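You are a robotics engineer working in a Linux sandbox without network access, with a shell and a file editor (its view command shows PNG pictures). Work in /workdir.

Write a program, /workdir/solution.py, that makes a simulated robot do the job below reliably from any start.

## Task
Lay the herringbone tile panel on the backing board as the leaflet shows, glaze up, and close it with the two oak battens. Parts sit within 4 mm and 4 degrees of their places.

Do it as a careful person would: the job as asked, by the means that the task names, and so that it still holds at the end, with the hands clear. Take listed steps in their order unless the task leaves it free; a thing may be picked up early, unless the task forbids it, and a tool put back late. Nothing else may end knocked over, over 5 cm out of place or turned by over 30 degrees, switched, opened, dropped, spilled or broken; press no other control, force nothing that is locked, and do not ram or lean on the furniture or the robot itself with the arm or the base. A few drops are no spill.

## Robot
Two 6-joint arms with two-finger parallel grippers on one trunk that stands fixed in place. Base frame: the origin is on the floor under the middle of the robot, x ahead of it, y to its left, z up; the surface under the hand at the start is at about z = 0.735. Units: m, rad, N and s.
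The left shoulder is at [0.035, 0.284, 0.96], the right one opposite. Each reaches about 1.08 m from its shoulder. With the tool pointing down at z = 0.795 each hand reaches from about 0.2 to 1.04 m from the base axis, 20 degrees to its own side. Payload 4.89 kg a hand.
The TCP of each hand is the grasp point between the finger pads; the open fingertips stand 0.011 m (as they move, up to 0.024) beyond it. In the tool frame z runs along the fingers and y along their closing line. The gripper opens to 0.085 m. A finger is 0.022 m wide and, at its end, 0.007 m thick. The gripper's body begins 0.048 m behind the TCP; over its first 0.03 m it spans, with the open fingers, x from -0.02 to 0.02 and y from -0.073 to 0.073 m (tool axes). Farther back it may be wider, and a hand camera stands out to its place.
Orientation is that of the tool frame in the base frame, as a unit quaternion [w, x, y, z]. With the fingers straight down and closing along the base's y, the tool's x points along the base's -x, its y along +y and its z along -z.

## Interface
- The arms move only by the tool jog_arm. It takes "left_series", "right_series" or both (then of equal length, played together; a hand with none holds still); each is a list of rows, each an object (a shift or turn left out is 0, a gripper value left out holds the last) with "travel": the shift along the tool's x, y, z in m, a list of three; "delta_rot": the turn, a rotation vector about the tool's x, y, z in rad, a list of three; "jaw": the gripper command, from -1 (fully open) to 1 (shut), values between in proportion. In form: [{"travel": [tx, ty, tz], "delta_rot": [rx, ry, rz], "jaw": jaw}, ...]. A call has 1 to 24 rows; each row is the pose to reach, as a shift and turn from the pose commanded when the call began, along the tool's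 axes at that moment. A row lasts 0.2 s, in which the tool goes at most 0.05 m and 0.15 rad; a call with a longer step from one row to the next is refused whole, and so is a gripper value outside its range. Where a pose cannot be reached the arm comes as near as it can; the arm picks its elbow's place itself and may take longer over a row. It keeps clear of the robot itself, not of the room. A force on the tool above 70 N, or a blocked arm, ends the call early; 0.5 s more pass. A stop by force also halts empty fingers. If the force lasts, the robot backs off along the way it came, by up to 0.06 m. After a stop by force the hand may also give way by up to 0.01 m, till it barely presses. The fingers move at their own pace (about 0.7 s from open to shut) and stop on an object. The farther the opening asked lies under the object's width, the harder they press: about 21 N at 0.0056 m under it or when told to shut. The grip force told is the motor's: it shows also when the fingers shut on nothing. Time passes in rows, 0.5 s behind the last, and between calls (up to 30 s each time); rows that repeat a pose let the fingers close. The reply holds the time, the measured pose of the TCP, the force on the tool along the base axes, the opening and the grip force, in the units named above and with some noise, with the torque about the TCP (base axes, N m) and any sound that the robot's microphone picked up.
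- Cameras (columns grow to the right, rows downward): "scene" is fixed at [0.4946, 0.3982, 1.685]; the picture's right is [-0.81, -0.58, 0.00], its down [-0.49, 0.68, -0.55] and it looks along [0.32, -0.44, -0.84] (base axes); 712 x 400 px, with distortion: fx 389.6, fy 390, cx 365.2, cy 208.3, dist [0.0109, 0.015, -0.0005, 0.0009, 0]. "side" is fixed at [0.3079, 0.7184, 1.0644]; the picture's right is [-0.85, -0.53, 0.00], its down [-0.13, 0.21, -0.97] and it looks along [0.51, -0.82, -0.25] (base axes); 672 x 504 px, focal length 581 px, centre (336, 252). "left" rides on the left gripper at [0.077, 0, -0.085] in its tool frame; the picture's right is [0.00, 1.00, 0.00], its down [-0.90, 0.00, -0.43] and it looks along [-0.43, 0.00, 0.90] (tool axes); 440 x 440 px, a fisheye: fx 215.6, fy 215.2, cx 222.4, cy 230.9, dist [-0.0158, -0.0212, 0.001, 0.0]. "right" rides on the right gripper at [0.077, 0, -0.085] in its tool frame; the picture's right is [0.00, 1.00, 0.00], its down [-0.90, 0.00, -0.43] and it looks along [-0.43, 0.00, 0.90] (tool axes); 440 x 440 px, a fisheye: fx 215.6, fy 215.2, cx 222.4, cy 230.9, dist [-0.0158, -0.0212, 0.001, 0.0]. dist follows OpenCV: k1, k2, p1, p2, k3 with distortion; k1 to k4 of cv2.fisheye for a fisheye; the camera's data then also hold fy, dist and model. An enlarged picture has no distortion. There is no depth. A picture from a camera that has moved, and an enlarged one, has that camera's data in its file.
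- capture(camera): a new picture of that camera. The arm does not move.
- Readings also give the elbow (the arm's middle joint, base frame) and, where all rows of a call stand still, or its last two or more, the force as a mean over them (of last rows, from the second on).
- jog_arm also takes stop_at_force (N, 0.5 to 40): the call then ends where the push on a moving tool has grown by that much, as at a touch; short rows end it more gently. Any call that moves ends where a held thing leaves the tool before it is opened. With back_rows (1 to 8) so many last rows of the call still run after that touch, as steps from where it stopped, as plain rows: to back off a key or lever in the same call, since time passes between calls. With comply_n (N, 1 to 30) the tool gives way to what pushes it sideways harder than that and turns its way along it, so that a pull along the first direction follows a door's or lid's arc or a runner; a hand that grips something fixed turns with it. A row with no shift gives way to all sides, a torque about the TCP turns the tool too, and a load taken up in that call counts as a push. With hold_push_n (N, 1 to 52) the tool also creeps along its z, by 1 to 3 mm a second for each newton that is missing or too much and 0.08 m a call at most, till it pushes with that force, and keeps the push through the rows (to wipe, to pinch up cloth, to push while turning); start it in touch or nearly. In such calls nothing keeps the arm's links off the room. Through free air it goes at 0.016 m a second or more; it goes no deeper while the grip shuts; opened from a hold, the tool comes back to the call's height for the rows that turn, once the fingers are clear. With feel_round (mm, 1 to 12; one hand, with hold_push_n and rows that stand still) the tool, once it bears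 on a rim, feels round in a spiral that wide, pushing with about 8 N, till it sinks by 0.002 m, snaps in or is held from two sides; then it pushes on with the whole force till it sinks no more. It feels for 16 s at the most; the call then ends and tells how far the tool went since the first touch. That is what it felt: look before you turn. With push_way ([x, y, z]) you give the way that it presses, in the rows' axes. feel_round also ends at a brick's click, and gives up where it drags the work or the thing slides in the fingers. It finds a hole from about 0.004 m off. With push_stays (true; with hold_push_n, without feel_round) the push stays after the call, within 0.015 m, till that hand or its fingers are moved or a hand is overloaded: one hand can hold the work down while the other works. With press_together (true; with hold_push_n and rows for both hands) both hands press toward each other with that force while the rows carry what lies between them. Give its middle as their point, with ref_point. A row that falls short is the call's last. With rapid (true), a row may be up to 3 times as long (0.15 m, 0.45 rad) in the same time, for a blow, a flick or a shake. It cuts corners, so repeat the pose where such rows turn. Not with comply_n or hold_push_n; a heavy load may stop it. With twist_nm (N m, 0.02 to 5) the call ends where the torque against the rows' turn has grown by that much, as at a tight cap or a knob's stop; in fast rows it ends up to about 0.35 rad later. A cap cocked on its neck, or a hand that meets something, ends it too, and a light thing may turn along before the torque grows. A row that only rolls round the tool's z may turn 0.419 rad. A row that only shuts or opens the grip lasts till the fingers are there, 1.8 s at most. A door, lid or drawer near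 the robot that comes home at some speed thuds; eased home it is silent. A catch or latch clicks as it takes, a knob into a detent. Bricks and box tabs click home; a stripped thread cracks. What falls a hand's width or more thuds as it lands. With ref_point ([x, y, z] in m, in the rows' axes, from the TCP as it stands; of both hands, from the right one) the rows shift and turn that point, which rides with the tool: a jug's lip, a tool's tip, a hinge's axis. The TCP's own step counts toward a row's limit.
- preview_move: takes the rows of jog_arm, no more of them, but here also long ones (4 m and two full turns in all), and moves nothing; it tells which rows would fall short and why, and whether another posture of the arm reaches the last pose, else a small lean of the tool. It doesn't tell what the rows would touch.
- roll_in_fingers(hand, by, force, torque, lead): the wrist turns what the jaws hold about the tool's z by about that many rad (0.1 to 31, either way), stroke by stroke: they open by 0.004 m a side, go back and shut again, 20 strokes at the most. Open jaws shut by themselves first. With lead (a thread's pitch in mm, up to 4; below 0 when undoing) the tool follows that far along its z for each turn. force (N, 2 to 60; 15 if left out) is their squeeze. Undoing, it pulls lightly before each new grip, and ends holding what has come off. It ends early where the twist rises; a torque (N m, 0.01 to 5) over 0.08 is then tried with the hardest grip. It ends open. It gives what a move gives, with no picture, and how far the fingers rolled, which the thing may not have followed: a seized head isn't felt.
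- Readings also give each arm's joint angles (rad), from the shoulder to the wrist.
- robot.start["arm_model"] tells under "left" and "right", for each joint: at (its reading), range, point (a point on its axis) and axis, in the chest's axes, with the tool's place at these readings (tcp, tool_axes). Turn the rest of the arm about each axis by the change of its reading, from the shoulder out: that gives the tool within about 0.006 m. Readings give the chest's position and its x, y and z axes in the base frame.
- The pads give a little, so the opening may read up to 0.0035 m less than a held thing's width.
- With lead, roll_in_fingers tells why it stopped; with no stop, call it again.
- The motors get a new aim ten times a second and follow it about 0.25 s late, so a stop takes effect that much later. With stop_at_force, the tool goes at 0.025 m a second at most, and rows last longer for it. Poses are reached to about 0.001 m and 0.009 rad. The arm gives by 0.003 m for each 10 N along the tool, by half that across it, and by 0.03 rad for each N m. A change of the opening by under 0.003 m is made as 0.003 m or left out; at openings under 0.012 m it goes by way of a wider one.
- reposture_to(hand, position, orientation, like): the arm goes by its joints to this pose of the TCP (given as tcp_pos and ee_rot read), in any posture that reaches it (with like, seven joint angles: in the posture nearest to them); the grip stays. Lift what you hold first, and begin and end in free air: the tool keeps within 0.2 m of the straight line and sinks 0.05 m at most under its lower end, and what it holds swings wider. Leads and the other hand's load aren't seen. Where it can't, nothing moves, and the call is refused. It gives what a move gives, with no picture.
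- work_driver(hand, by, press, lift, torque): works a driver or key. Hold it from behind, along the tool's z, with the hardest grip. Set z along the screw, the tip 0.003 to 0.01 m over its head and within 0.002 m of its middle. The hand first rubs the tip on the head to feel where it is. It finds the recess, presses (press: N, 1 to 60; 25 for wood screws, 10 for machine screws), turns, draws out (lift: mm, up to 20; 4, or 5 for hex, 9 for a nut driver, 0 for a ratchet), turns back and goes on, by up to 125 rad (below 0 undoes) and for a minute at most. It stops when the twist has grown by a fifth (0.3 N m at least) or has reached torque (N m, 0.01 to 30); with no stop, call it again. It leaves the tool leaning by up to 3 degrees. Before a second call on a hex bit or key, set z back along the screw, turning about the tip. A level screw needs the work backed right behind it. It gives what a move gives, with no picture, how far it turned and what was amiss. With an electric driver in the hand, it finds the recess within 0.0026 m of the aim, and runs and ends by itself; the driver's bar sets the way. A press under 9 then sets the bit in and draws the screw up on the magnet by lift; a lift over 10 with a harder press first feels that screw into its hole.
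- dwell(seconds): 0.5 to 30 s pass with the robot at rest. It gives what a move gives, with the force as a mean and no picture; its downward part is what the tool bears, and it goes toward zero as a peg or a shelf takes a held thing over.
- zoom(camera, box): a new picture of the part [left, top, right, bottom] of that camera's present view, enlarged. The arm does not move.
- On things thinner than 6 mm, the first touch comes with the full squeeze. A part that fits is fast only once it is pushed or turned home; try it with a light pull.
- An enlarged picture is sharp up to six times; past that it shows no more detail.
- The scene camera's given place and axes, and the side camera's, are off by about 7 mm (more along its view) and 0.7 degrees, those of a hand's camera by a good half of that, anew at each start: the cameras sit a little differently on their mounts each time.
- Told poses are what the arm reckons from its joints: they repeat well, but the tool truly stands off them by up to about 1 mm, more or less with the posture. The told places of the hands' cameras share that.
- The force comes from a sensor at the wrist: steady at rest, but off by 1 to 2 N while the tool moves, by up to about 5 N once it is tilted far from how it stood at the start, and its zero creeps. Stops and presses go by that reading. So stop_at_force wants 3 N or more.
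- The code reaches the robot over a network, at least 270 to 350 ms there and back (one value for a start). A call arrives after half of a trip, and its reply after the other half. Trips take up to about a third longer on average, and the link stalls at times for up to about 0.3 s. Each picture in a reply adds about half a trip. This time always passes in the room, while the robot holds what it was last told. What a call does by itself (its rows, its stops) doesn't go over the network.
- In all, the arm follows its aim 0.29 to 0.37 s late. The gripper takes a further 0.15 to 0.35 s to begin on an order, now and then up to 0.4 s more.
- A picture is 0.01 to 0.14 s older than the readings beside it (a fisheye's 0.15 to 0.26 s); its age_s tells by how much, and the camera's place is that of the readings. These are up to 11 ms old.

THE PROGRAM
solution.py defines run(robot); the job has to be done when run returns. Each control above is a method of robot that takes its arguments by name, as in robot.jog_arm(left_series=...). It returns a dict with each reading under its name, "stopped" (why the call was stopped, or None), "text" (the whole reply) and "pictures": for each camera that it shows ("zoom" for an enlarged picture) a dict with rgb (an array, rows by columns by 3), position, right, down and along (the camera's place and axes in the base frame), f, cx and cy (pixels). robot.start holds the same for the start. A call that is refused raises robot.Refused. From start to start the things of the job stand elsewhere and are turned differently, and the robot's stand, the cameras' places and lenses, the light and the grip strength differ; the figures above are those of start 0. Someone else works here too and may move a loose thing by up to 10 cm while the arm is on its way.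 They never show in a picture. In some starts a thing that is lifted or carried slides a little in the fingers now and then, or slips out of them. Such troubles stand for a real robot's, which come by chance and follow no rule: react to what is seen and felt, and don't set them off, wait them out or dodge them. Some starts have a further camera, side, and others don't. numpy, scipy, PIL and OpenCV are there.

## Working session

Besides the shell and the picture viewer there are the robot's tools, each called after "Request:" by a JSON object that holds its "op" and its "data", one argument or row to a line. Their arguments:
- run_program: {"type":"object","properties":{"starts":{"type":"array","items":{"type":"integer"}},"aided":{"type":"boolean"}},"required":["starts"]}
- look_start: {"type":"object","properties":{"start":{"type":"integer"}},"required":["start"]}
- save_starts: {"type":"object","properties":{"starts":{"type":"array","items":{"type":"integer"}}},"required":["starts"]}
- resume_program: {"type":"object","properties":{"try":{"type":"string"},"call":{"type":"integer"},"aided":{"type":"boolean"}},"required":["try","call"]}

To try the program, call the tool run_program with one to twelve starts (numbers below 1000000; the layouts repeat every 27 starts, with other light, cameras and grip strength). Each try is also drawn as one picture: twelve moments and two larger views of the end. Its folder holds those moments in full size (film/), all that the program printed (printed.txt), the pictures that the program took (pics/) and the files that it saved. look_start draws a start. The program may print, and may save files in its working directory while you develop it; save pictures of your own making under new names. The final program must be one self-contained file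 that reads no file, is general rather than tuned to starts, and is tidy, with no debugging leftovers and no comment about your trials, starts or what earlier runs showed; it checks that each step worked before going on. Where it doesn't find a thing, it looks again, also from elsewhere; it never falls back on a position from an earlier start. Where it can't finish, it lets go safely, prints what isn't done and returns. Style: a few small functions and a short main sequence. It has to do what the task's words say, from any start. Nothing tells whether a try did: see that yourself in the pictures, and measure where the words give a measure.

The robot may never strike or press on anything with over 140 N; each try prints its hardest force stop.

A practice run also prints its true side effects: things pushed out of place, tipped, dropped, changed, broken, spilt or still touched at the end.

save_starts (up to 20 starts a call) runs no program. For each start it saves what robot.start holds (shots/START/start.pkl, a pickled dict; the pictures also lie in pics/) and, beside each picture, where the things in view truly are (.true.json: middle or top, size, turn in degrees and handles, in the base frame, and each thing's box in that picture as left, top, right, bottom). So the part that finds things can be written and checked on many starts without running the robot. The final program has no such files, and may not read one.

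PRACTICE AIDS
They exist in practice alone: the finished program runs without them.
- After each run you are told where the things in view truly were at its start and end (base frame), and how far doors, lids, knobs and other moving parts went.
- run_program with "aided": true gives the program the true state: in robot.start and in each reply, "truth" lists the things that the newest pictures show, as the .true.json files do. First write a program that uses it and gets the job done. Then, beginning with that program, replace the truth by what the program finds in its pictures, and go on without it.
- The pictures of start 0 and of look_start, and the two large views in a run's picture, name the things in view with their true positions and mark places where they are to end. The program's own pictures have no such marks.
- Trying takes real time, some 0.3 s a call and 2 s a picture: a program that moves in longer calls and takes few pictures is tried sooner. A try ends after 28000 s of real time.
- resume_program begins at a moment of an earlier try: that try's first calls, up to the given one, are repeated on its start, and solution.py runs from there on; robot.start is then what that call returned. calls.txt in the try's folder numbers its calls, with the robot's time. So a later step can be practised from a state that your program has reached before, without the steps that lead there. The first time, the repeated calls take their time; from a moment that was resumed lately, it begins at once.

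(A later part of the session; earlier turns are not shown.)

```bash
cd /workdir; cat src/c_hand.py src/d_bench.py
```

```text
# ---------------------------------------------------------------- the arms

class Hand:
    """One arm. A pose is the fingertips' position, the yaw, and a lean about x and y."""
    TIP, OPEN = 0.024, 0.085

    def __init__(self, robot, side):
        self.robot, self.side = robot, side
        self.base = np.array(robot.start["arm_model"][side]["point"][0][:2])
        self.sign = np.sign(self.base[1])
        self.mount, self.skews, self.grey, self.lane = np.zeros(6), [], np.zeros(3), np.inf
        self.held, self.hold, self.aim = None, DEEP, np.zeros(6)
        self.read(robot.start)
        self.aim = self.pose

    def read(self, reply):
        self.gap, self.tcp = reply[self.side + "_finger_gap"], np.array(reply[self.side + "_tcp_pos"])
        self.tool = Rotation.from_quat(np.roll(reply[self.side + "_ee_rot"], -1)).as_matrix()
        lean = np.cross(self.tool[:, 2], [0, 0, 1]) / np.sinc(np.arccos(min(1, -self.tool[2, 2])) / np.pi)
        x, y, _ = Rotation.from_rotvec(-lean).apply(-self.tool[:, 0])
        yaw = self.aim[3] + wrap(np.arctan2(y, x) - self.aim[3], 2 * np.pi)
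        self.pose = np.r_[self.tcp + self.TIP * self.tool[:, 2], yaw, lean[:2]]

    def reaches(self, xy, z=TRAVEL, lean=0.0, back=0.0, spare=0.0):
        """Whether the fingertips get to `back` before a point, leaning outward, with a bent elbow."""
        tool = 0.266 + back
        ahead = np.sqrt(np.maximum((apart(xy, self.base) - tool * np.sin(lean)) ** 2 - 0.134 ** 2, 0))
        above = z + tool * np.cos(lean) - 0.96
        return np.hypot(ahead - 0.1 * np.cos(lean), above - 0.1 * np.sin(lean)) < 0.80 - spare

    def least_lean(self, xy, z, back=0.0):
        leans = np.r_[0, np.arange(0.1, 0.79, 0.02)]
        fits = self.reaches(xy, z, leans, back)
        return leans[fits.argmax() if fits.any() else -1]

    def bearing(self, xy):
        return np.arctan2(xy[1] - self.base[1], xy[0] - self.base[0])

    def stance(self, xy, z, yaw=None, lean=0.0, back=0.0):
        """The pose that points the fingers at a point from `back` away."""
        outward = turn(self.bearing(xy))[:, 0]
        return np.r_[xy[:2] - back * np.sin(lean) * outward, z + back * np.cos(lean),
                     self.bearing(xy) if yaw is None else yaw, lean * outward[1], -lean * outward[0]]

    def tool_frame(self, pose):
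        spin = Rotation.from_rotvec([*pose[4:], 0]) * Rotation.from_rotvec([0, 0, pose[3]])
        axes = spin.as_matrix() * [-1, 1, -1]
        return pose[:3] - self.TIP * axes[:, 2], axes

    def move(self, goal, gap=None, step=0.04, feel=None):
        """Go straight to a pose. Returns whether something stopped the hand on the way."""
        way = goal - self.aim
        count = int(max(np.linalg.norm(way[:3]) / step, (abs(way[3]) + np.hypot(*way[4:])) / 0.14)) + 1
        path = self.aim + np.linspace(0, 1, count + 1)[1:, None] * way
        options = {"stop_at_force": feel} if feel else {}
        for leg in np.split(path, range(24, count, 24)):
            origin, axes = self.tool_frame(self.aim)
            rows = [{"travel": ((tcp - origin) @ axes).tolist(),
                     "delta_rot": Rotation.from_matrix(axes.T @ tool).as_rotvec().tolist()}
                    for tcp, tool in map(self.tool_frame, leg)]
            if gap is not None:
                rows[0]["jaw"] = 1 - 2 * min(gap / self.OPEN, 1)
            reply = self.robot.jog_arm(**{self.side + "_series": rows}, **options)
            self.read(reply)
            trace(self, leg[-1], gap, feel, reply)  #D
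            self.aim = self.pose if reply["stopped"] else leg[-1]
            if self.held and self.gap < self.held.box[4] - 0.006:
                self.held = None
                raise Mishap("the part slipped out of the fingers")
            if reply["stopped"]:
                return True
        return False

    def to_height(self, z, **options):
        return self.move(np.r_[self.aim[:2], z, self.aim[3:]], **options)

    def lower(self, z, expected, feel=4):
        """Go down gently to z or to a touch. Returns whether the hand got as low as expected."""
        for _ in range(2):
            self.to_height(z, step=0.0025, feel=feel)
            if self.pose[2] < expected:
                return True
        return False

    def rise(self, z=TRAVEL):
        if self.aim[2] < z - 0.004:
            self.to_height(z)

    def grip(self, gap):
        self.move(self.aim, gap)

    def travel(self, goal, gap=None):
        """Go to a pose above the parts, keeping to the lane in front of the leaflet."""
        self.rise()
        near, far = sorted([self.aim, goal], key=lambda pose: pose[0])
        roundabout = far[0] > self.lane + 0.08 and abs(near[1] - far[1]) > 0.06
        for stop in [np.r_[min(near[0], self.lane), far[1:]]] * int(roundabout) + [goal] * 3:
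            if self.move(stop, gap):
                raise Mishap("the hand was stopped on its way")
            miss = self.pose - stop
            self.aim = stop + 0.6 * miss
            if stop is goal and abs(miss[:3]).max() < 0.0015 and abs(miss[3:]).max() < 0.01:
                break
        if gap is not None and abs(self.gap - gap) > 0.002:
            self.grip(gap)

    def lift(self):
        """Raise the held part clear of the panel and of where it lay, unless it is caught."""
        start, clear = self.aim, TRAVEL + self.hold - DEEP + 0.005 * (self.held.colour == "oak")
        if self.to_height(max(clear, start[2] + 0.015), step=0.005, feel=10):
            self.move(start, step=0.005, feel=20)
            self.let_go()
            raise Mishap("the part is caught")

    def as_gripped(self):
        """The held part, where it would be if it sat in the middle of the fingers."""
        box = boxes(self.pose, self.pose[3], *self.held.box[3:])
        return Part(self.held.colour, box, self.pose[2] - self.hold)

    def let_go(self):
        self.held = None
        self.grip(self.gap + 0.005)

    def bring(self, goal, along=0.0):
        """Take the held part, whose middle sits so far along from the fingers, level to a box."""
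        yaw = self.aim[3] + wrap(goal[2] - self.aim[3], np.pi)
        x, y, yaw = to_world(np.r_[goal[:2], yaw if abs(yaw) < 2 else wrap(yaw, np.pi)], [-along, 0, 0])
        self.travel(np.array([x, y, self.aim[2], yaw, 0, 0]))

    def look(self):
        """A picture, placed to agree with the hand's own readings. The sides of a held part count as in sight."""
        picture = self.robot.capture(camera=self.side)["pictures"][self.side]
        self.skews.append(picture["position"] - self.tcp - self.tool @ CAMERA)
        picture = {**picture, "position": picture["position"] - np.mean(self.skews, 0)}
        record(self, picture)  #D
        return View(picture, self.tcp, self.tool, self.gap + (0.014 if self.held else 0), self.mount)

    def look_at(self, xy, back, yaw=None):
        """A picture of a point on the table, with the open fingers `back` away from it."""
        z = TABLE + THICK
        self.travel(self.stance(xy, z, yaw, self.least_lean(xy, z, back), back), self.OPEN)
        return self.look()

    def park(self):
        pose = np.array([0.5, 0.48 * self.sign, 0.95, 0, 0, 0])
        if apart(self.aim, pose) > 0.01:
            self.rise(TRAVEL + 0.04)
            self.travel(pose)


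# ---------------------------------------------------------------- what lies where, and what can go where

class Bench:
    """The board, the loose parts and the places that are filled, as last seen."""

    def __init__(self, board):
        self.board, self.leaflet = board, to_world(board, LEAFLET)
        self.loose, self.laid, self.shunned, self.ground = [], [], [], None

    def where(self, place, inward=0.0):
        return to_world(self.board, place.box + [inward, inward, 0, 0, 0])

    def missing(self):
        wanted = Counter(place.kind for place in PLACES if place not in self.laid)
        return wanted - Counter(part.kind for part in self.loose)

    def level(self, box):
        """The height of what bears a part that lies flat there."""
        return FLOOR if clearance(boxes(box), self.board) < 0 else TABLE

    def above(self, z, without=None):
        """The boxes of the board and of the loose parts that rise above a height."""
        built = to_world(self.board, RAILS + PEGS + [place.box for place in self.laid])
        fixed = [self.board] if z < FLOOR else list(built) if z < PANEL else []
        return fixed + [part.box for part in self.loose if part is not without and part.top > z]

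    def obstacles(self, z, without=None):
        return self.above(z + 0.002, without) + [self.leaflet]

    def on_table(self, spots):
        """Whether boxes lie within the ground that the board and the parts took up at first."""
        along = 0.3 * (spots[..., 3:4] - spots[..., 4:]) * np.stack([np.cos(spots[..., 2]), np.sin(spots[..., 2])], -1)
        return (self.ground.find_simplex(np.array([spots[..., :2] + along, spots[..., :2] - along])) >= 0).all(0)

    def mark_ground(self):
        self.ground = Delaunay(np.r_[corners(self.board), [part.box[:2] for part in self.loose]])

    def notice(self, view, grey, middle, half):
        """Take in the loose parts that a picture shows near a point, and return them."""
        known, self.loose = self.loose, []
        near = [part for part in known if apart(part.box, middle) < half]
        tracked = [track(view, part, grey) for part in near if part.flat]
        levels = [TABLE, FLOOR] if clearance(boxes(middle), self.board) < half else [TABLE]
        guesses = [guess for base in levels for guess in guess_parts(view, middle, half, base)
                   if base == self.level(guess.box) and self.has_room(guess)]
        for part in confirm(view, guesses, grey) + [pair[0] for pair in tracked if shows_whole(*pair)]:
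            if any(old.kind == ("green", part.kind[1]) and apart(old.box, part.box) < 0.006 for old in known):
                part.colour = "green"  # glare whitens a green tile, but nothing makes a cream one look green
            if part.base == self.level(part.box) and self.has_room(part):
                self.loose.append(part)
        seen = list(self.loose)
        self.loose += [part for part in known if (part.flat or part not in near)
                       and clearance(part.box, [new.box for new in seen]) > -0.005]
        if self.ground and self.missing():
            seen += self.notice_fallen(view, grey, middle, half, [part for part in near if not part.flat])
        return seen

    def notice_fallen(self, view, grey, middle, half, guesses):
        """Take in missing parts that lean, lie on something else or have rolled over."""
        for base in np.arange(TABLE, PANEL + 0.005, 0.008):
            guesses += guess_parts(view, middle, half, base, list(self.missing()), 0.2)
        wood = to_world(self.board, RAILS + [place.box for place in self.laid if place.colour == "oak"])
        guesses, seen = [guess for guess in guesses if guess.kind in self.missing()
                         and (guess.colour != "oak" or clearance(boxes(guess.box), wood) > 0.008)], []
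        for part in confirm(view, guesses, grey, FALLEN, (0.008, 0.004, 0.002)):
            if abs(part.base - self.level(part.box)) < 0.0045:
                part = Part(part.colour, part.box, self.level(part.box))
            if part.base >= self.level(part.box) and part.kind in self.missing() and self.has_room(part):
                log('FALLEN', part.kind, part.box[:3] * 1000, '%.4f' % part.base, np.array(part.tilt) * 1000)  #D
                self.loose.append(part)
                seen.append(part)
        return seen

    def has_room(self, part):
        """Whether nothing else is known to be where a part seems to be."""
        return clearance(part.box, self.above(part.top - 0.006)) > -0.005

    def forget(self, part):
        self.loose = [other for other in self.loose if other is not part]

    def grasp(self, part):
        """The yaw of the hand that leaves most room beside the fingers, and that room."""
        yaws = wrap(part.box[2] + np.arange(0, 3, part.period), np.pi)
        others = self.obstacles(part.base if part.flat else part.base + SHALLOW + 0.002, part)
        rooms = clearance(with_fingers(boxes(part.box, yaws, *part.box[3:])), others)
        best = np.argmax(np.minimum(rooms, 0.012) - 0.001 * abs(yaws))
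        return yaws[best], rooms[best]

    def slides_home(self, spots, place, part, graze=0.0005):
        """Whether tiles at these spots of the board have a free way to a place."""
        shares = np.linspace(0.2, 1, 5).reshape(5, *[1] * spots.ndim)
        way = self.where(place) + shares * (spots - self.where(place)) * [1, 1, 0, 0, 0]
        return clearance(way, self.obstacles(FLOOR, part)).min(0) > -graze

    def landing(self, hand, part, place):
        """Where a hand can set a tile down beside its place; the last one is let into its gap."""
        offsets = grid(np.r_[2:20, 20:100:4], np.arange(2, 20)).reshape(-1, 2) / 1000
        yaws = place.box[2] + np.arange(0, 3, place.period)
        local = boxes(place.box[:2] - offsets, yaws[:, None], *place.box[3:]).reshape(-1, 5)
        spots, others = to_world(self.board, local), self.obstacles(FLOOR, part)
        room = clearance(spots, others)
        if place is not TILE_PLACES[-1]:
            room = np.minimum(room, clearance(with_fingers(spots), others) - 0.002)
        usable = (room > 0.0028) & hand.reaches(spots) & (abs(local[:, :2]) < CORNER).all(1)
        usable &= self.slides_home(spots, place, part)
        score = np.where(usable, np.minimum(room, 0.005) - 0.1 * apart(local, place.box), -1)
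        return Part(part.colour, spots[score.argmax()]) if usable.any() else None

    def push_spot(self, box, axis, widest, part):
        """The ground for the widest spread of the fingers behind a tile's outer side, in the board's frame."""
        depth, side = np.ptp(corners(box), axis=0)[[axis, 1 - axis]]
        spreads, shifts = np.meshgrid(np.arange(0.014, widest, 0.01), np.arange(-0.011, 0.012, 0.001))
        xy = box[:2] - NORMALS[axis] * (depth / 2 + 0.014) + shifts[..., None] * NORMALS[1 - axis]
        spots = boxes(xy, axis * np.pi / 2, 0.022, spreads)
        usable = clearance(to_world(self.board, spots), self.obstacles(FLOOR, part)) > 0.002
        usable &= abs(shifts) + spreads / 2 < side / 2 - 0.003
        return spots[usable][(spreads - 4 * abs(shifts))[usable].argmax()] if usable.any() else None

    def free_spot(self, part, hands, liking):
        """The best liked spot of the table, clear of everything, that these hands reach."""
        low, high = self.ground.min_bound, self.ground.max_bound
        xy = grid(*(np.arange(low[i], high[i], 0.01) for i in range(2))).reshape(-1, 2)
        spots = boxes(xy, np.array([[0], [np.pi / 2]]), *part.box[3:]).reshape(-1, 5)
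        spots = spots[self.on_table(spots) & np.all([hand.reaches(spots, spare=0.008) for hand in hands], 0)]
        others = self.obstacles(TABLE, part) + self.shunned
        room = np.minimum(clearance(spots, others), clearance(with_fingers(spots), others) - 0.002)
        score = np.where(room > 0.006, np.minimum(room, 0.02) + 0.03 * liking(spots), -1)
        return Part(part.colour, spots[score.argmax()], TABLE) if (score > -1).any() else None

    def drag_goal(self, hand, part):
        """The nearest spot to which a part can be slid in a straight line and then be gripped."""
        lengths, angles = np.arange(0.005, 0.26, 0.005), np.radians(np.arange(0, 360, 10))
        xy = part.box[:2] + lengths[:, None, None] * np.c_[np.cos(angles), np.sin(angles)]
        spots, others = boxes(xy, *part.box[2:]), self.obstacles(self.level(part.box), part)
        free = [clearance(spots, other) > min(0.005, clearance(part.box, other) - 0.0005) for other in others]
        room = np.max([clearance(with_fingers(spots + [0, 0, yaw, 0, 0]), others)
                       for yaw in np.arange(0, 3, part.period)], 0)
        borne = clearance(boxes(xy), self.board) < -0.01 if part.base == FLOOR else self.on_table(spots)
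        good = np.logical_and.accumulate(np.all(free, 0)) & borne & (room > 0.009) & hand.reaches(xy, spare=0.008)
        cost = np.where(good, lengths[:, None] - 2 * np.minimum(clearance(spots, others), 0.02), 1)
        return spots.reshape(-1, 5)[cost.argmin()] if good.any() else None
```

```bash
cd /workdir; cat src/e_job.py; cat src/dev.py src/tail.py
```

```text
# ---------------------------------------------------------------- the work

class Fitter:
    """The robot at its bench."""

    def __init__(self, robot):
        self.hands = [Hand(robot, "right"), Hand(robot, "left")]
        self.hand, self.bench = self.hands[0], None

    def use(self, hand):
        for other in self.hands:
            if other is not hand:
                other.park()
        self.hand = hand
        return hand

    def nearest_hand(self, xy):
        return min(self.hands, key=lambda hand: apart(hand.base, xy))

    # looking

    def locate_board(self, last, laid=()):
        for shift in (0, 0), (-0.04, -0.14), (-0.02, 0.14), (0.04, -0.04), (-0.11, 0.04):
            middle = last[:2] + shift
            hand = self.use(self.hand if self.hand.reaches(middle, lean=0.4) else self.nearest_hand(middle))
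            view = hand.look_at(middle, 0.18, 0)
            if self.bench:
                board, support = fit_board(view, last)
                log('same_board', board[:3] * 1000, support)  #D
                if support[:2].min() > 0.35 or both_ways(support) > 0.6:
                    return board
            board = find_board(view, guess_board(view, middle, laid))
            if board is not None:
                return board
        raise Stuck("the backing board was not found")

    def survey(self, hand, shift=0.0):
        """Pictures of the hand's side of the table, each with the point that it looks at."""
        self.use(hand)
        spots = [self.bench.board[:2] + [x + shift / 2, hand.sign * (y + shift)] for x, y, _, _ in SURVEY]
        return [(hand.look_at(spot, back, -hand.sign * yaw), spot) for spot, (_, _, back, yaw) in zip(spots, SURVEY)]

    def calibrate(self, hand, views):
        """True up a hand's camera: its colours by the board's floor, its mounting by the parts."""
        hand.grey = np.median(views[0][0].face(Part("board", self.bench.board, FLOOR - THICK), 0.04)[0], 0)
        guesses = [guess_parts(view, spot, 0.22, TABLE) for view, spot in views]
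        for _ in range(2):
            sightings = [(view, part) for (view, _), parts in zip(views, guesses)
                         for part in confirm(view, parts, hand.grey, reaches=(0.005, 0.002))]
            hand.mount = find_mount(sightings, hand.mount)
            for view, _ in views:
                view.remount(hand.mount)
        self.bench.board = fit_board(views[0][0], self.bench.board, LYING, (0.009, 0.005, 0.003))[0]
        log('calibrated', hand.side, hand.mount * 1000, self.bench.board[:3] * 1000)  #D

    def take_stock(self):
        """Find the board and the parts."""
        self.bench = bench = Bench(self.locate_board(np.array([0.85, -0.05])))
        for hand in self.hands:
            hand.lane = bench.board[0] + 0.03
            views = self.survey(hand)
            self.calibrate(hand, views)
            for view, spot in views:
                bench.notice(view, hand.grey, spot, 0.22)
        if not bench.loose:
            raise Stuck("no parts were found")
        bench.mark_ground()
        log('STOCK', bench.board[:3] * 1000, bench.missing(), len(bench.loose))  #D
        DEV['stock'] = (bench.board.copy(), [(p.colour, p.box.copy()) for p in bench.loose])  #D

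    def search(self, kind, shift):
        """Look over the board and the table until a part of this kind is seen."""
        log('SEARCH', kind, shift)  #D
        for hand in sorted(self.hands, key=lambda hand: hand is not self.hand):
            for view, spot in self.survey(hand, shift):
                self.bench.notice(view, hand.grey, spot, 0.22)
            if any(part.kind == kind for part in self.bench.loose):
                return

    def find_again(self, hand, part, yaw=None):
        """Look at a part from close by, and return it as it lies now."""
        bearing = hand.bearing(part.box)
        for back, facing in (0.11 if part.colour == "oak" else 0.08, yaw), (0.14, bearing), (0.12, bearing + 0.9):
            view = self.use(hand).look_at(part.box[:2], back + part.base - TABLE, facing)
            for new in self.bench.notice(view, hand.grey, part.box[:2], 0.13):
                turned = abs(wrap(new.box[2] - part.box[2], part.period))
                if new.kind == part.kind and apart(new.box, part.box) < 0.01 and turned < 0.2:
                    log('found', new.kind, (new.box - part.box)[:2] * 1000, back)  #D
                    return new
        self.bench.forget(part)
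        raise Mishap("the part is not where it was")

    def measure(self, hand, part, place):
        """The box of a tile near its place, in the board's frame."""
        bench = self.bench
        starts = list(product((0, 0.006, -0.006), (0, 0.005, -0.005), (0, 0.08, -0.08)))
        for back, yaw in (0.11, 0), (0.15, 0.7), (0.15, -0.7):
            view = hand.look_at(part.box[:2], back, hand.bearing(part.box) + yaw)
            board, board_support = fit_board(view, bench.board, RESTING, (0.005, 0.002))
            seen, support = track(view, part, hand.grey, starts)
            local = to_local(board, seen.box)
            outer = (NORMALS @ turn(local[2]).T).sum(1) < 0
            log('board', board[:3] * 1000, board_support, 'part moved', (seen.box - part.box)[:3] * 1000, support, colours_of(view, seen, hand.grey))  #D
            if both_ways(board_support) > 0.45 and support[outer].min() > 0.55:
                bench.board, part.box = board, seen.box
                local[2] = place.box[2] + wrap(local[2] - place.box[2], place.period)
                log('OFF', place.kind, (local - place.box)[:3] * 1000, true_off(part, place))  #D
                return local
        bench.forget(part)
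        raise Mishap("the tile or the board is not where it should be")

    def in_hand(self, hand, view):
        """The held tile as a picture shows it, in the hand's frame, or None."""
        part = hand.as_gripped()
        seen, support = fit(view, part, HELD, (0.01, 0.004, 0.002), outline(part)[1:])
        log('held', to_local(part.box, seen.box)[:3] * 1000, 'rise %.1f pitch %.3f' % ((seen.base - part.base) * 1000, seen.tilt[0]), support)  #D
        local = replace(seen, box=to_local(part.box, seen.box), base=seen.base - hand.pose[2])
        return local if support[1] > 0.5 else None

    def holes_up(self, hand):
        """Whether the held batten shows its hole to the camera."""
        batten = hand.as_gripped()
        holes = find_holes(hand.look(), batten.holes()[0], 0.04, batten.top)
        log('hole', [to_local(np.r_[batten.holes()[0], batten.box[2]], xy) * 1000 for xy in holes], hand.gap)  #D
        return any(abs(to_local(batten.box, hole)[1]) < 0.004 for hole in holes)

    # handling

    def grip(self, hand, part, hold):
        """Grip a part by its sides, with the fingertips `hold` above its underside."""
        part = self.find_again(hand, part, self.bench.grasp(part)[0])
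        yaw, room = self.bench.grasp(part)
        if room < 0.0035:
            raise Mishap("there is no room for the fingers")
        hand.hold = hold if part.flat else SHALLOW
        yaw, z = hand.aim[3] + wrap(yaw - hand.aim[3], np.pi), part.base + hand.hold
        hand.travel(hand.stance(part.box, max(TRAVEL, part.top + 0.015), yaw), part.box[4] + min(room, 0.016))
        if not hand.lower(z, z + (0.003 if part.flat else 0.006)):
            raise Mishap("the fingers met something")
        hand.grip(0)
        self.bench.forget(part)
        if abs(hand.gap - part.box[4] + 0.001) > 0.003:
            hand.let_go()
            raise Mishap("the fingers did not get the part")
        hand.held = part

    def line_up(self, hand, goal):
        """Bring the held part over a goal by sight. Returns how far it hangs below the fingertips."""
        hand.bring(goal.box)
        if hand.held.colour == "oak":
            return hand.hold + 0.004
        view = hand.look()
        held, box = self.in_hand(hand, view), goal.box
        if held is None and goal.base == TABLE:
            return hand.hold + 0.008
        if held is None:
            raise Mishap("the part has shifted in the fingers")
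        if goal.base == FLOOR:
            box = to_world(fit_board(view, self.bench.board)[0], to_local(self.bench.board, box))
        hand.bring(box, held.box[0])
        return abs(held.tilt[0]) * held.box[3] / 2 - held.base

    def release(self, hand, goal):
        hand.let_go()
        self.bench.loose.append(goal)
        hand.rise()

    def put(self, hand, goal):
        """Set the held part down. Held by its upper half, it is let go with the fingers above the panel."""
        for _ in range(3):
            hand.lift()
            down = goal.base + self.line_up(hand, goal)
            above_panel = hand.hold == SHALLOW and goal.base == FLOOR
            if hand.lower(*((PANEL + 0.001, PANEL + 0.004) if above_panel else (down - 0.005, down + 0.007))):
                return self.release(hand, goal)
        if goal.base == TABLE:
            self.bench.shunned.append(goal.box)
        raise Mishap("the part does not go down")

    def carry(self, hand, part, goal, hold=DEEP):
        log('CARRY', hand.side, part.kind, part.box[:3] * 1000, '->', goal.box[:3] * 1000, goal.base)  #D
        self.grip(hand, part, hold)
        self.put(hand, goal)

    def spot_nearby(self, hand, margin=0.0):
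        """A free spot for the held part, with a margin on both of its sides."""
        wide = replace(hand.held, box=hand.held.box + [0, 0, 0, 0, 2 * margin])
        spot = self.bench.free_spot(wide, [hand], lambda spots: -apart(spots, hand.pose))
        if spot is None:
            raise Stuck("there is no room to put a part down")
        return replace(spot, box=np.r_[spot.box[:3], hand.held.box[3:]])

    def roll_over(self, hand):
        """Tip the held batten over one edge, so that it drops onto its next side."""
        spot = self.spot_nearby(hand, 0.1)
        log('ROLL', spot.box[:3] * 1000)  #D
        hand.lift()
        hand.bring(spot.box)
        ahead = turn(spot.box[2])[:, 1]
        ahead *= np.sign(ahead @ (spot.box[:2] - hand.base))
        hand.travel(np.r_[hand.aim[:4], 0.95 * ahead[1], -0.95 * ahead[0]])
        if not hand.lower(TABLE + 0.008, TABLE + 0.02):
            self.bench.shunned.append(spot.box)
            raise Mishap("the batten does not go down")
        hand.let_go()
        hand.move(hand.aim - np.r_[0.06 * hand.tool[:, 2], 0, 0, 0], step=0.005)
        self.bench.notice(hand.look_at(spot.box[:2], 0.13, hand.aim[3]), hand.grey, spot.box[:2], 0.13)

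    def slide(self, hand, part, goal):
        """Press the shut fingers on a part and take it along to a goal."""
        lean = max(hand.least_lean(box, part.top) for box in (part.box, goal))
        twist = np.clip(wrap(goal[2] - part.box[2], part.period), -0.3, 0.3)
        start = hand.stance(part.box, part.top, lean=lean)
        if lean:
            start[:3] += 0.011 * np.r_[np.cos(lean) * turn(start[3])[:, 0], np.sin(lean)]
        hand.travel(start + [0, 0, 0.018, 0, 0, 0], 0)
        if not hand.lower(start[2] - 0.008, start[2] + 0.006) or hand.pose[2] < start[2] - 0.006:
            self.bench.forget(part)
            raise Mishap("the fingers did not find the part's top")
        hand.to_height(hand.aim[2] - 0.0025)
        wanted = goal[:2] + turn(twist) @ (hand.pose[:2] - part.box[:2])
        end = np.r_[hand.aim[:2] + wanted - hand.pose[:2], hand.aim[2], hand.aim[3] + twist, turn(twist) @ hand.aim[4:]]
        hand.move(end, step=0.005, feel=15)
        part.box = np.r_[goal[:2] + hand.pose[:2] - wanted, part.box[2] + twist, part.box[3:]]
        hand.to_height(start[2] + 0.03)

    def drag(self, hand, part):
        """Slide a part that is out of reach or hemmed in to where it can be gripped."""
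        log('DRAG', hand.side, part.kind, part.box[:3] * 1000)  #D
        part = self.find_again(hand, part)
        goal = self.bench.drag_goal(hand, part)
        if goal is not None:
            self.slide(hand, part, goal)
            self.bench.notice(hand.look_at(part.box[:2], 0.1), hand.grey, part.box[:2], 0.13)

    def nudge(self, hand, box, place, axis, inward, part=None):
        """Push a tile toward one rail with the fingers' narrow sides, which also squares it."""
        bench, z = self.bench, FLOOR + 0.008
        face = place.box[:2].copy()
        face[axis] = corners(place.box)[:, axis].min()
        lean = hand.least_lean(to_world(bench.board, face), z)
        spot = bench.push_spot(box, axis, min(0.065, 0.008 / max(lean, 0.01)), part)
        log('NUDGE', hand.side, axis, None if spot is None else spot * 1000, lean)  #D
        if spot is None:
            return False
        start, way = to_world(bench.board, spot), np.r_[turn(bench.board[2])[:, axis], np.zeros(4)]
        stroke = face[axis] + inward - spot[axis] - spot[3] / 2
        yaw = hand.bearing(start) + wrap(start[2] - hand.bearing(start), np.pi)
        hand.travel(hand.stance(start, TRAVEL, yaw, lean), spot[4] - 0.014)
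        if not hand.lower(z, z + 0.003):
            return False
        hand.move(hand.aim + stroke * way, step=0.001, feel=5 + 0.4 * len(bench.laid))
        hand.move(hand.aim - 0.003 * way)
        return True

    def slide_home(self, part, place):
        """Bring a tile into its place and a little toward the rails, which leaves room for what follows."""
        bench, home = self.bench, self.bench.where(place)
        for attempt in range(7):
            hand = self.use(self.hand if self.hand.reaches(home, lean=0.3) else self.nearest_hand(home))
            box = self.measure(hand, part, place)
            sticks_out = (corners(place.box) - corners(box)).max(0) - 0.0005 - 0.00015 * attempt
            if sticks_out.max() < 0 and apart(box, place.box) < 0.0034 and abs(box[2] - place.box[2]) < 0.04:
                bench.forget(part)
                return bench.laid.append(place)
            axis = sticks_out.argmax()
            if attempt and 0 < sticks_out[axis] < 0.012 and self.nudge(hand, box, place, axis, 0.0015 + 0.0002 * attempt, part):
                box[[axis, 2]] = place.box[[axis, 2]]
                part.box = to_world(bench.board, box)
            else:
                self.slide(hand, part, bench.where(place, -0.003 if sticks_out[axis] > 0.025 else 0.002))
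        raise Mishap("the tile does not slide home")

    def find_pegs(self, hand, place):
        """Lower the batten that was just gripped at spots round its place until it goes onto its pegs."""
        along = to_local(hand.as_gripped().box, hand.held.box)[0]
        shifts = grid(*[np.arange(-2, 3) * 0.0015] * 2).reshape(-1, 2)
        hand.lift()
        for shift in shifts[np.argsort(np.hypot(*shifts.T))][:21]:
            hand.bring(to_world(self.bench.board, place.box + np.r_[shift, 0, 0, 0]), along)
            if hand.lower(PANEL + 0.001, PANEL + 0.004, 8):
                return True
            hand.lift()
        return False

    def sweep(self, hand, spot):
        """Move a batten's raised end to and fro between the open fingers, so that it drops onto its peg."""
        hand.travel(hand.stance(spot, TRAVEL + 0.008, hand.aim[3]), RAIL + 0.01)
        if hand.lower(PANEL + 0.003, PANEL + 0.005):
            middle, across = hand.aim, np.r_[turn(hand.aim[3])[:, 1], np.zeros(4)]
            for way in 1, -1, 1, 0:
                hand.move(middle + way * 0.0085 * across, step=0.001, feel=8)

    def press_home(self, hand, batten):
        """Press on a batten beside each of its pegs until it lies level with the tiles."""
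        spots = 0.75 * batten.holes() + 0.25 * batten.box[:2]
        for force in 4, 4, 12, 25:
            heights = []
            for spot in spots:
                hand.rise(TRAVEL + 0.005)
                hand.travel(hand.stance(spot, TRAVEL + 0.005, hand.aim[3]), 0)
                hand.lower(PANEL - 0.006, PANEL + 0.002, force)
                heights.append(hand.pose[2] - PANEL)
            log('PRESSED', np.array(heights) * 1000)  #D
            if np.abs(heights).max() < 0.002:
                return
            if max(heights) > 0.008:
                self.sweep(hand, spots[np.argmax(heights)])
        self.bench.forget(batten)
        raise Mishap("the batten does not sit on its pegs")

    def peg_on(self, hand, part, place):
        """Fit a batten. If it won't go on, the tiles along it are pushed in."""
        bench = self.bench
        log('PEG', hand.side, part.kind, part.box[:3] * 1000)  #D
        bench.board = self.locate_board(bench.board, bench.laid)
        log('board', bench.board[:3] * 1000)  #D
        self.grip(hand, part, SHALLOW)
        if not self.holes_up(hand):
            return self.roll_over(hand)
        if not self.find_pegs(hand, place):
            self.put(hand, self.spot_nearby(hand))
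            for tile in TILE_PLACES:
                if clearance(tile.box, place.box) < 0.002:
                    axis = int(place is BATTEN_PLACES[0])
                    self.nudge(hand, tile.box - np.r_[0.004 * NORMALS[axis], 0, 0, 0], tile, axis, 0.0015)
            raise Mishap("the batten does not go onto its pegs")
        batten = Part("oak", bench.where(place))
        self.release(hand, batten)
        self.press_home(hand, batten)
        bench.forget(batten)
        bench.laid.append(place)

    # deciding

    def next_move(self, part, place):
        """The step that brings a part nearer to its place, with its cost, or None."""
        bench, home = self.bench, self.bench.where(place)
        if part.base == FLOOR and part.colour != "oak" and apart(part.box, home) < 0.12:
            if abs(wrap(part.box[2] - home[2], part.period)) < 0.15 and bench.slides_home(part.box, place, part, 0.003):
                return -1, lambda: self.slide_home(part, place)
        cost = 0.1 * part.box[0] - 5 * (part.base > TABLE)
        pickers = [hand for hand in self.hands if hand.reaches(part.box) and bench.grasp(part)[1] > 0.005]
        if not pickers:
            hand = self.nearest_hand(part.box)
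            return None if bench.drag_goal(hand, part) is None else (cost + 1.5, lambda: self.drag(hand, part))
        for hand in pickers if part.flat else []:
            if part.colour == "oak" and hand.reaches(home, TRAVEL + 0.017):
                return cost, lambda: self.peg_on(hand, part, place)
            if part.colour != "oak" and (goal := bench.landing(hand, part, place)):
                hold = SHALLOW if place is TILE_PLACES[-1] else DEEP
                return cost + apart(goal.box, home), lambda: self.carry(hand, part, goal, hold)
        spot = bench.free_spot(part, self.hands if part.flat else pickers[:1], lambda spots: -apart(spots, part.box))
        return spot and (cost + 1, lambda: self.carry(pickers[0], part, spot))

    def make_room(self, wanted):
        """Move the part that lies nearest to a hemmed-in one out of its way."""
        bench = self.bench
        log('ROOM', wanted.kind, wanted.box[:3] * 1000)  #D
        before = boxes(0.95 * wanted.box[:2] + 0.05 * self.nearest_hand(wanted.box).base)
        others = [part for part in bench.loose if part is not wanted]
        for part in sorted(others, key=lambda part: clearance(before, part.box)):
            hand = self.nearest_hand(part.box)
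            if hand.reaches(part.box) and bench.grasp(part)[1] > 0.005:
                spot = bench.free_spot(part, [hand], lambda spots: np.minimum(apart(spots, wanted.box), 0.4))
                if spot and apart(spot.box, part.box) > 0.05:
                    return self.carry(hand, part, spot)
            elif bench.drag_goal(hand, part) is not None:
                return self.drag(hand, part)
        raise Stuck("no way was found to fetch a part")

    def recover(self):
        """After a mishap, put down what is held and look again at the board and at where it happened."""
        hand, bench, spot = self.hand, self.bench, self.hand.pose[:2]
        if hand.held:
            self.put(hand, self.spot_nearby(hand))
        hand.rise(TRAVEL + 0.02)
        if clearance(boxes(spot), bench.board) < 0.1:
            bench.board = self.locate_board(bench.board, bench.laid)
        for yaw in 0, 1.2, -1.2:
            view = self.use(hand).look_at(spot, 0.15, hand.bearing(spot) + yaw)
            bench.notice(view, hand.grey, spot, 0.16)
            if not bench.missing():
                break

    def lay(self, place):
        """Work on one place until its part sits in it."""
        bench, shifts, upset = self.bench, [0, 0.08, -0.12], False
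        log('PLACE', PLACES.index(place), place.kind); snapshot(self, place)  #D
        for _ in range(30):
            try:
                if upset:
                    self.recover()
                upset, parts = False, [part for part in bench.loose if part.kind == place.kind]
                moves = [move for part in parts if (move := self.next_move(part, place))]
                if moves:
                    min(moves, key=lambda move: move[0])[1]()
                elif parts:
                    self.make_room(min(parts, key=lambda part: part.box[0]))
                elif shifts:
                    self.search(place.kind, shifts.pop(0))
                else:
                    raise Stuck("a part was not found")
            except Mishap as mishap:
                log('MISHAP', mishap)  #D
                upset = True
            if place in bench.laid:
                return
        raise Stuck("a part could not be brought to its place")

    def stand_back(self):
        """Set down whatever is still held and take both hands clear."""
        hand = self.hand
        if hand.held:
            hand.held = None
            hand.lower(TABLE + DEEP, PANEL + THICK)
            hand.let_go()
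        hand.park()


def run(robot):
    fitter = Fitter(robot)
    try:
        fitter.take_stock()
        for place in PLACES[len(fitter.bench.laid):]:
            fitter.lay(place)
    except (Stuck, Mishap, robot.Refused) as reason:
        left = [place for place in PLACES if not fitter.bench or place not in fitter.bench.laid]
        print(f"Not done, as {reason}. Still to lay:", ", ".join("%s %d cm" % place.kind for place in left))
    fitter.stand_back()


import pickle, time, traceback
np.set_printoptions(precision=1, suppress=True, linewidth=250)
PICS, DEV = [], dict(clock=0, truth=None, n=0, lines=[])
def log(*a):
    DEV['lines'].append(' '.join(str(x) for x in ('%6.1f c%d' % (DEV['clock'], DEV['n']), *a)))
def trace(h, goal, gap, feel, r):
    DEV['clock'] = r['clock']
    extra = [k + ':' + str(v)[:80] for k, v in r.items() if not k.startswith(('left', 'right', 'chest', 'text', 'truth', 'pictures', 'stopped', 'clock'))]
    log('   mv', h.side[0], h.pose[:3] * 1000, 'err', (h.pose - goal) * 1000, 'yaw %.2f lean %.2f' % (goal[3], np.hypot(*goal[4:])), 'gap', gap and round(gap, 4), h.gap, 'f', h.robot.last[h.side + '_wrist_force'], 'q3 %.2f' % r[h.side + '_joint angles'][3], ('touch' if 'as much as was asked' in r['stopped'] else 'STOP ' + r['stopped']) if r['stopped'] else '', *extra)
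def record(h, picture):
    p = dict(picture); p['rgb'] = cv2.imencode('.png', p['rgb'][..., ::-1])[1]
    PICS.append(dict(side=h.side, pic=p, tcp=h.tcp, tool=h.tool, gap=h.gap, mount=h.mount, grey=h.grey, clock=DEV['clock'], truth=DEV['truth'], call=DEV['n']))
    log('   pic', len(PICS) - 1)
class Spy:
    def __init__(s, robot): s._r = robot; s.start = robot.start; s.Refused = robot.Refused; DEV['truth0'] = robot.start.get('truth')
    def __getattr__(s, name):
        def call(**k):
            r = getattr(s._r, name)(**k); DEV['n'] += 1; s.last = r
            if 'truth' in r: DEV['truth'] = r['truth']
            return r
        return call
def dump():
    open('log.txt', 'w').write('\n'.join(DEV['lines']) + '\n')
    pickle.dump(dict(pics=PICS, truth0=DEV.get('truth0'), stock=DEV.get('stock'), snaps=DEV.get('snaps')), open('data.pkl', 'wb'))
def true_off(part, place):
    T = [t for t in DEV['truth'] or [] if np.hypot(*(np.array(t['centre'][:2]) - part.box[:2])) < .015]
    return 'truth-seen %s tilt %s' % ((np.array(T[0]['centre'][:2]) - part.box[:2]) * 1000, T[0]['tilt']) if T else ''
def snapshot(f, place):
    b = f.bench
    DEV.setdefault('snaps', {})[PLACES.index(place)] = dict(call=DEV['n'], board=b.board.tolist(), leaflet=b.leaflet.tolist(), ground=b.ground.points.tolist(), laid=[PLACES.index(p) for p in b.laid],
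        loose=[(p.colour, p.box.tolist(), float(p.base)) for p in b.loose], hand=f.hands.index(f.hand), hands=[(h.mount.tolist(), h.grey.tolist(), float(h.lane)) for h in f.hands])
def restore(f, s):
    f.bench = b = Bench(np.array(s['board'])); b.leaflet = np.array(s['leaflet']); b.ground = Delaunay(s['ground']); b.laid = [PLACES[i] for i in s['laid']]
    b.loose = [Part(c, np.array(x), z) for c, x, z in s['loose']]; f.hand = f.hands[s['hand']]
    for h, (m, g, l) in zip(f.hands, s['hands']): h.mount, h.grey, h.lane = np.array(m), np.array(g), l
real_run = run
def run(robot):
    try: real_run(Spy(robot))
    except Exception: log(traceback.format_exc()); print(traceback.format_exc())
    print(Counter(l.split('MISHAP')[1] for l in DEV['lines'] if 'MISHAP' in l))
    dump()
```

```bash
cd /workdir; cat off.py; cat t4.py; cat ed.py; cat mont.py; ls runs/018_start119; ls runs/018_start119/film
```

```text
import pickle, sys, glob, time, numpy as np, cv2
from mont import mont
src=''.join(open(f).read() for f in sorted(glob.glob('/workdir/src/[a-e]_*.py'))+['/workdir/src/dev.py'])
import types; S=types.ModuleType('S'); sys.modules['S']=S; exec(compile(src,'S','exec'),S.__dict__)
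globals().update({k:v for k,v in S.__dict__.items() if not k.startswith('__')})
def load(run):
    D=pickle.load(open(f'/workdir/runs/{run}/data.pkl','rb'))
    if int(run[:3])<18:
        for side in 'left','right':
            P=[p for p in D['pics'] if p['side']==side]; d=np.mean([p['pic']['position']-p['tcp']-p['tool']@CAMERA for p in P] or [0],0)
            for p in P: p['pic']['position']=p['pic']['position']-d
    return D
def view(p,mount=None,wide=0):
    q=dict(p['pic']); q['rgb']=cv2.imdecode(q['rgb'],1)[...,::-1]
    return View(q,p['tcp'],p['tool'],p['gap']+wide,p['mount'] if mount is None else mount)
def raw(p): return cv2.imdecode(p['pic']['rgb'],1)
def tparts(T):
    return [Part(t['name'].split()[1],np.r_[t['centre'][:2],np.radians(t['yaw']),round(t['size'][0]/.04)*.04-.0008,.0392],round(t['centre'][2]-.009,3)) for t in T if 'tile' in t['name']]
def draw(v,mid,half,z,res,bxs=(),labels=None,gain=1.):
    steps=np.arange(-round(half/res),round(half/res)+1)*res
    xy=np.stack(np.meshgrid(mid[0]-steps,mid[1]-steps,indexing='ij'),-1); rgb,ok=v.sample(np.dstack([xy,np.full(xy.shape[:2],z)]))
    im=np.clip(rgb*gain*(0.6+0.4*ok[...,None])+~ok[...,None]*[40,0,0],0,255).astype(np.uint8)[...,::-1].copy()
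    for i,b in enumerate(bxs):
        P=((xy[0,0]-corners(b))/res)[:,::-1]
        cv2.polylines(im,[np.int32(P*16)],True,(255,0,0),1,cv2.LINE_AA,4)
        if labels: cv2.putText(im,str(labels[i]),tuple(np.int32(P.mean(0)-[8,-4]).tolist()),0,.45,(0,0,255))
    return im
def lines(run): return open(f'/workdir/runs/{run}/log.txt').read().split('\n')
def pics_before(run,word):
    L=lines(run); n=None; out=[]
    for l in L:
        if '   pic' in l: n=int(l.split()[-1])
        if word in l: out.append((n,l))
    return out
from off import *
class R: start=pickle.load(open('shots/0/start.pkl','rb'))
for run in sys.argv[1:]:
    D=load(run); P=D['pics']; T=tparts(D['truth0'] or []); V=[view(p,np.zeros(6)) for p in P[:24]]
    n=7 if run.startswith('010') else 9
    first=next(i for i,p in enumerate(P) if p['side']=='left')-n
    board=find_board(V[0],guess_board(V[0],V[0].tcp[:2],[]))
    if board is None: print('no board in first view',DEV['lines'][-1]); board=D['stock'][0]
    f=Fitter(R); f.bench=b=Bench(board); t=time.time()
    for h,idx in zip(f.hands,(range(first,first+n),range(first+n,first+2*n))):
        vs=[(V[i],V[i].tcp[:2]) for i in idx]; f.calibrate(h,vs)
        for v,s in vs: b.notice(v,h.grey,s,.22)
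    err=np.array([(p.box-t.box)[:2]*1000 for t in T for p in b.loose if apart(t.box,p.box)<.02 and p.kind==t.kind]or[[0,0]])
    print(run,board[:3]*1000,b.board[:3]*1000,len(b.loose),b.missing(),len(err),'err',err.mean(0),err.std(0),abs(err).max(0),'%.0fs'%(time.time()-t),flush=True)
def sub(f,a,b):
    f='/workdir/src/'+f; s=open(f).read(); assert s.count(a)==1,(f,a,s.count(a)); open(f,'w').write(s.replace(a,b))
def between(f,a,b,new):
    f='/workdir/src/'+f; s=open(f).read(); i=s.index(a); j=s.index(b,i); open(f,'w').write(s[:i]+new+s[j:])
import sys, cv2, numpy as np
def mont(files, cols, out, scale=1.0, labels=None):
    ims=[cv2.imread(f) if isinstance(f,str) else f for f in files]
    h=max(i.shape[0] for i in ims if i is not None); w=max(i.shape[1] for i in ims if i is not None)
    rows=(len(ims)+cols-1)//cols
    M=np.zeros((rows*h,cols*w,3),np.uint8)
    for k,i in enumerate(ims):
        if i is None: continue
        if i.ndim==2: i=cv2.cvtColor(i,cv2.COLOR_GRAY2BGR)
        i=i.copy()
        if labels: cv2.putText(i,str(labels[k]),(5,20),0,0.6,(0,255,255),2)
        M[k//cols*h:k//cols*h+i.shape[0],k%cols*w:k%cols*w+i.shape[1]]=i
    if scale!=1: M=cv2.resize(M,None,fx=scale,fy=scale,interpolation=cv2.INTER_AREA if scale<1 else cv2.INTER_CUBIC)
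    cv2.imwrite(out,M)
def scatter(x,y,c,title='',W=700,H=520):
    x,y=np.array(x,float),np.array(y,float); im=np.full((H,W,3),255,np.uint8)
    fx=lambda v:int(50+(v-x.min())/(np.ptp(x)+1e-9)*(W-70)); fy=lambda v:int(H-30-(v-y.min())/(np.ptp(y)+1e-9)*(H-60))
    for v in np.linspace(x.min(),x.max(),8): cv2.line(im,(fx(v),20),(fx(v),H-25),(225,)*3); cv2.putText(im,'%.2f'%v,(fx(v)-18,H-8),0,.42,(0,0,0))
    for v in np.linspace(y.min(),y.max(),8): cv2.line(im,(45,fy(v)),(W,fy(v)),(225,)*3); cv2.putText(im,'%.2f'%v,(0,fy(v)+4),0,.42,(0,0,0))
    for a,b,k in zip(x,y,c): cv2.circle(im,(fx(a),fy(b)),2,k,-1)
    cv2.putText(im,title,(60,14),0,.5,(0,0,0)); return im
calls.txt
data.pkl
film
film.png
log.txt
pics
printed.txt
solution.py
00_0s.png
01_26s.png
02_80s.png
03_132s.png
04_167s.png
05_209s.png
06_260s.png
07_325s.png
08_402s.png
09_503s.png
10_624s.png
11_763s.png
```

```bash
cd /workdir; for r in runs/018_start1*; do echo $r; grep -E "calibrated|mount n|STOCK|find_board" $r/log.txt | head -12; done
```

```text
runs/018_start110
   4.8 c3 find_board [854. -42.   0.] [851.3 -44.1   3.6] [0.5 0.9 0.9 0.8]
  41.6 c23 mount n 48
  41.6 c23 mount n 48
  41.6 c23 calibrated right [ 2.  -1.3  0.4 -2.9  6.2 -1.6] [848.9 -45.1  -0.3]
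 105.5 c44 mount n 43
 105.5 c44 mount n 45
 105.5 c44 calibrated left [ 0.5 -0.6  1.1  4.1  7.4  0.9] [849.3 -45.2  -2.5]
 105.5 c44 STOCK [849.3 -45.2  -2.5] Counter() 19
runs/018_start111
   6.6 c3 find_board [854. -90.   0.] [853.5 -90.8   3. ] [0.8 0.9 0.9 0.8]
  41.1 c23 mount n 50
  41.1 c23 mount n 49
  41.1 c23 calibrated right [-3.5 -0.5 -2.6 -6.3  1.8 -1.1] [849.2 -95.    2.4]
 110.7 c45 mount n 10
 110.7 c45 mount n 14
 110.7 c45 calibrated left [  4.6   3.8 -11.4  -8.   -6.4  -1.2] [849.3 -94.   -1.1]
 110.7 c45 STOCK [849.3 -94.   -1.1] Counter() 19
runs/018_start112
   4.6 c3 find_board [850. -42.   0.] [848.  -43.9   3.1] [0.7 0.9 0.9 0.7]
  40.5 c24 mount n 49
  40.5 c24 mount n 51
  40.5 c24 calibrated right [ 2.9  3.9  2.3 -8.2  9.9  2. ] [849.3 -45.3   3.2]
 104.5 c45 mount n 41
 104.5 c45 mount n 41
 104.5 c45 calibrated left [  3.9   0.5  -1.2  -6.4   4.1 -11. ] [849.4 -43.6   1.1]
 104.5 c45 STOCK [849.4 -43.6   1.1] Counter() 19
runs/018_start113
   4.8 c3 find_board [850. -42.   0.] [847.8 -44.7   3.6] [0.7 0.9 0.9 0.9]
  39.3 c23 mount n 48
  39.3 c23 mount n 49
  39.3 c23 calibrated right [ 0.6  0.8  2.7  0.7  3.6 -2.6] [849.6 -45.7  -0.4]
 104.8 c44 mount n 38
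 104.8 c44 mount n 44
 104.8 c44 calibrated left [ 0.6 -1.1  1.5 -1.5 -3.6  1. ] [849.7 -44.8   0.4]
 104.8 c44 STOCK [849.7 -44.8   0.4] Counter() 19
runs/018_start114
   4.6 c3 find_board [854. -42.   0.] [851.2 -45.7  -4.9] [0.7 0.9 0.9 0.8]
  41.4 c23 mount n 44
  41.4 c23 mount n 52
  41.4 c23 calibrated right [-0.4  0.6 -3.5 -1.1 -4.8  3.9] [849.3 -45.1   4.1]
 106.7 c45 mount n 34
 106.7 c45 mount n 42
 106.7 c45 calibrated left [ 1.3 -1.  -3.7  3.6  1.8 -0.5] [848.9 -44.6  -0.1]
 106.7 c45 STOCK [848.9 -44.6  -0.1] Counter() 19
runs/018_start115
   4.5 c3 find_board [850.  54.   0.] [847.5  52.9  -2. ] [0.8 0.9 1.  0.9]
  39.4 c23 mount n 47
  39.4 c23 mount n 47
  39.4 c23 calibrated right [ 2.   2.2  0.8 -1.1  0.8  3.1] [849.3  54.9   2.9]
 106.0 c45 mount n 35
 106.0 c45 mount n 43
 106.0 c45 calibrated left [ 0.4 -1.9  2.8  6.5  2.2  0.7] [849.7  55.   -0.3]
 106.0 c45 STOCK [849.7  55.   -0.3] Counter() 19
runs/018_start116
   4.8 c3 find_board [ 854. -138.    0.] [ 852.2 -139.9   -3.5] [0.8 0.9 0.9 0.9]
  37.1 c23 mount n 43
  37.1 c23 mount n 37
  37.1 c23 calibrated right [-5.  -3.  -1.5  1.1 -1.8  2.6] [ 848.5 -144.7    1.4]
 103.0 c45 mount n 41
 103.0 c45 mount n 44
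 103.0 c45 calibrated left [-0.4  1.   1.9  5.5  6.7  2.4] [ 849.3 -143.2   -1.8]
 103.0 c45 STOCK [ 849.3 -143.2   -1.8] Counter() 19
runs/018_start117
   4.5 c3 find_board [854. -42.   0.] [852.  -44.9   3.6] [0.6 0.9 0.9 0.8]
  40.9 c23 mount n 53
  40.9 c23 mount n 53
  40.9 c23 calibrated right [ 0.6 -1.   1.3 -5.7 -2.1 -2.2] [849.6 -44.4   4. ]
 107.5 c45 mount n 42
 107.5 c45 mount n 41
 107.5 c45 calibrated left [-1.   1.8  2.9  5.8  0.3 -2.6] [850.1 -44.8   0. ]
 107.5 c45 STOCK [850.1 -44.8   0. ] Counter() 19
runs/018_start118
   4.4 c3 find_board [842. -94.   0.] [842.5 -94.7  -3. ] [0.9 0.9 0.9 0.8]
  39.4 c23 mount n 55
  39.4 c23 mount n 6
  39.4 c23 calibrated right [-0.  -0.1  0.9 -0.8  0.7 -1.1] [842.  -96.   -3.1]
 105.8 c45 mount n 40
 105.8 c45 mount n 47
 105.8 c45 calibrated left [-1.8 -1.9 -3.6  3.9 -2.7  4. ] [848.7 -95.4  -3. ]
 105.8 c45 STOCK [848.7 -95.4  -3. ] Counter() 19
 149.6 c54 find_board [840.7 -95.4 -40. ] [842.2 -95.1  -4.8] [0.9 0.9 0.9 0.8]
runs/018_start119
   4.4 c3 find_board [858.  10.  40.] [853.5   2.   -1.2] [0.7 0.9 1.  0.9]
  37.9 c23 mount n 27
  37.9 c23 mount n 32
  37.9 c23 calibrated right [ 2.5 -2.9  3.6 -8.  -3.3  1.1] [849.1   5.1   1.2]
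 103.4 c44 mount n 27
 103.4 c44 mount n 2
 103.4 c44 calibrated left [  0.    2.4  -5.5   1.9   6.6 -10.9] [849.3   5.1 -13.6]
 103.4 c44 STOCK [849.3   5.1 -13.6] Counter() 19
 180.0 c68 find_board [849.3  -2.9   0. ] [849.6  -5.  -11.8] [0.8 0.7 1.  0.9]
runs/018_start120
   5.5 c3 find_board [854. -42.   0.] [854.6 -43.2   5.1] [0.4 0.9 0.9 0.8]
  41.7 c24 mount n 47
  41.7 c24 mount n 45
  41.7 c24 calibrated right [ 1.  -3.3 -3.1 -1.   5.6 -1.5] [849.6 -45.1   1. ]
 107.6 c45 mount n 41
 107.6 c45 mount n 44
 107.6 c45 calibrated left [-0.1 -2.4 -3.3 -0.8  4.7  2.2] [849.9 -44.8   1.6]
 107.6 c45 STOCK [849.9 -44.8   1.6] Counter() 19
runs/018_start121
   4.3 c3 find_board [850.   6.  40.] [849.5   2.1   2.4] [0.8 0.9 0.9 0.9]
  37.5 c23 mount n 42
  37.5 c23 mount n 50
  37.5 c23 calibrated right [ -0.1   2.2   4.2 -11.   -7.5  -5.1] [849.6   4.8   2.1]
 103.5 c44 mount n 20
 103.5 c44 mount n 36
 103.5 c44 calibrated left [ 2.2 -0.7 -7.4  1.3  0.   0.8] [849.2   4.8   3.2]
 103.5 c44 STOCK [849.2   4.8   3.2] Counter() 19
```

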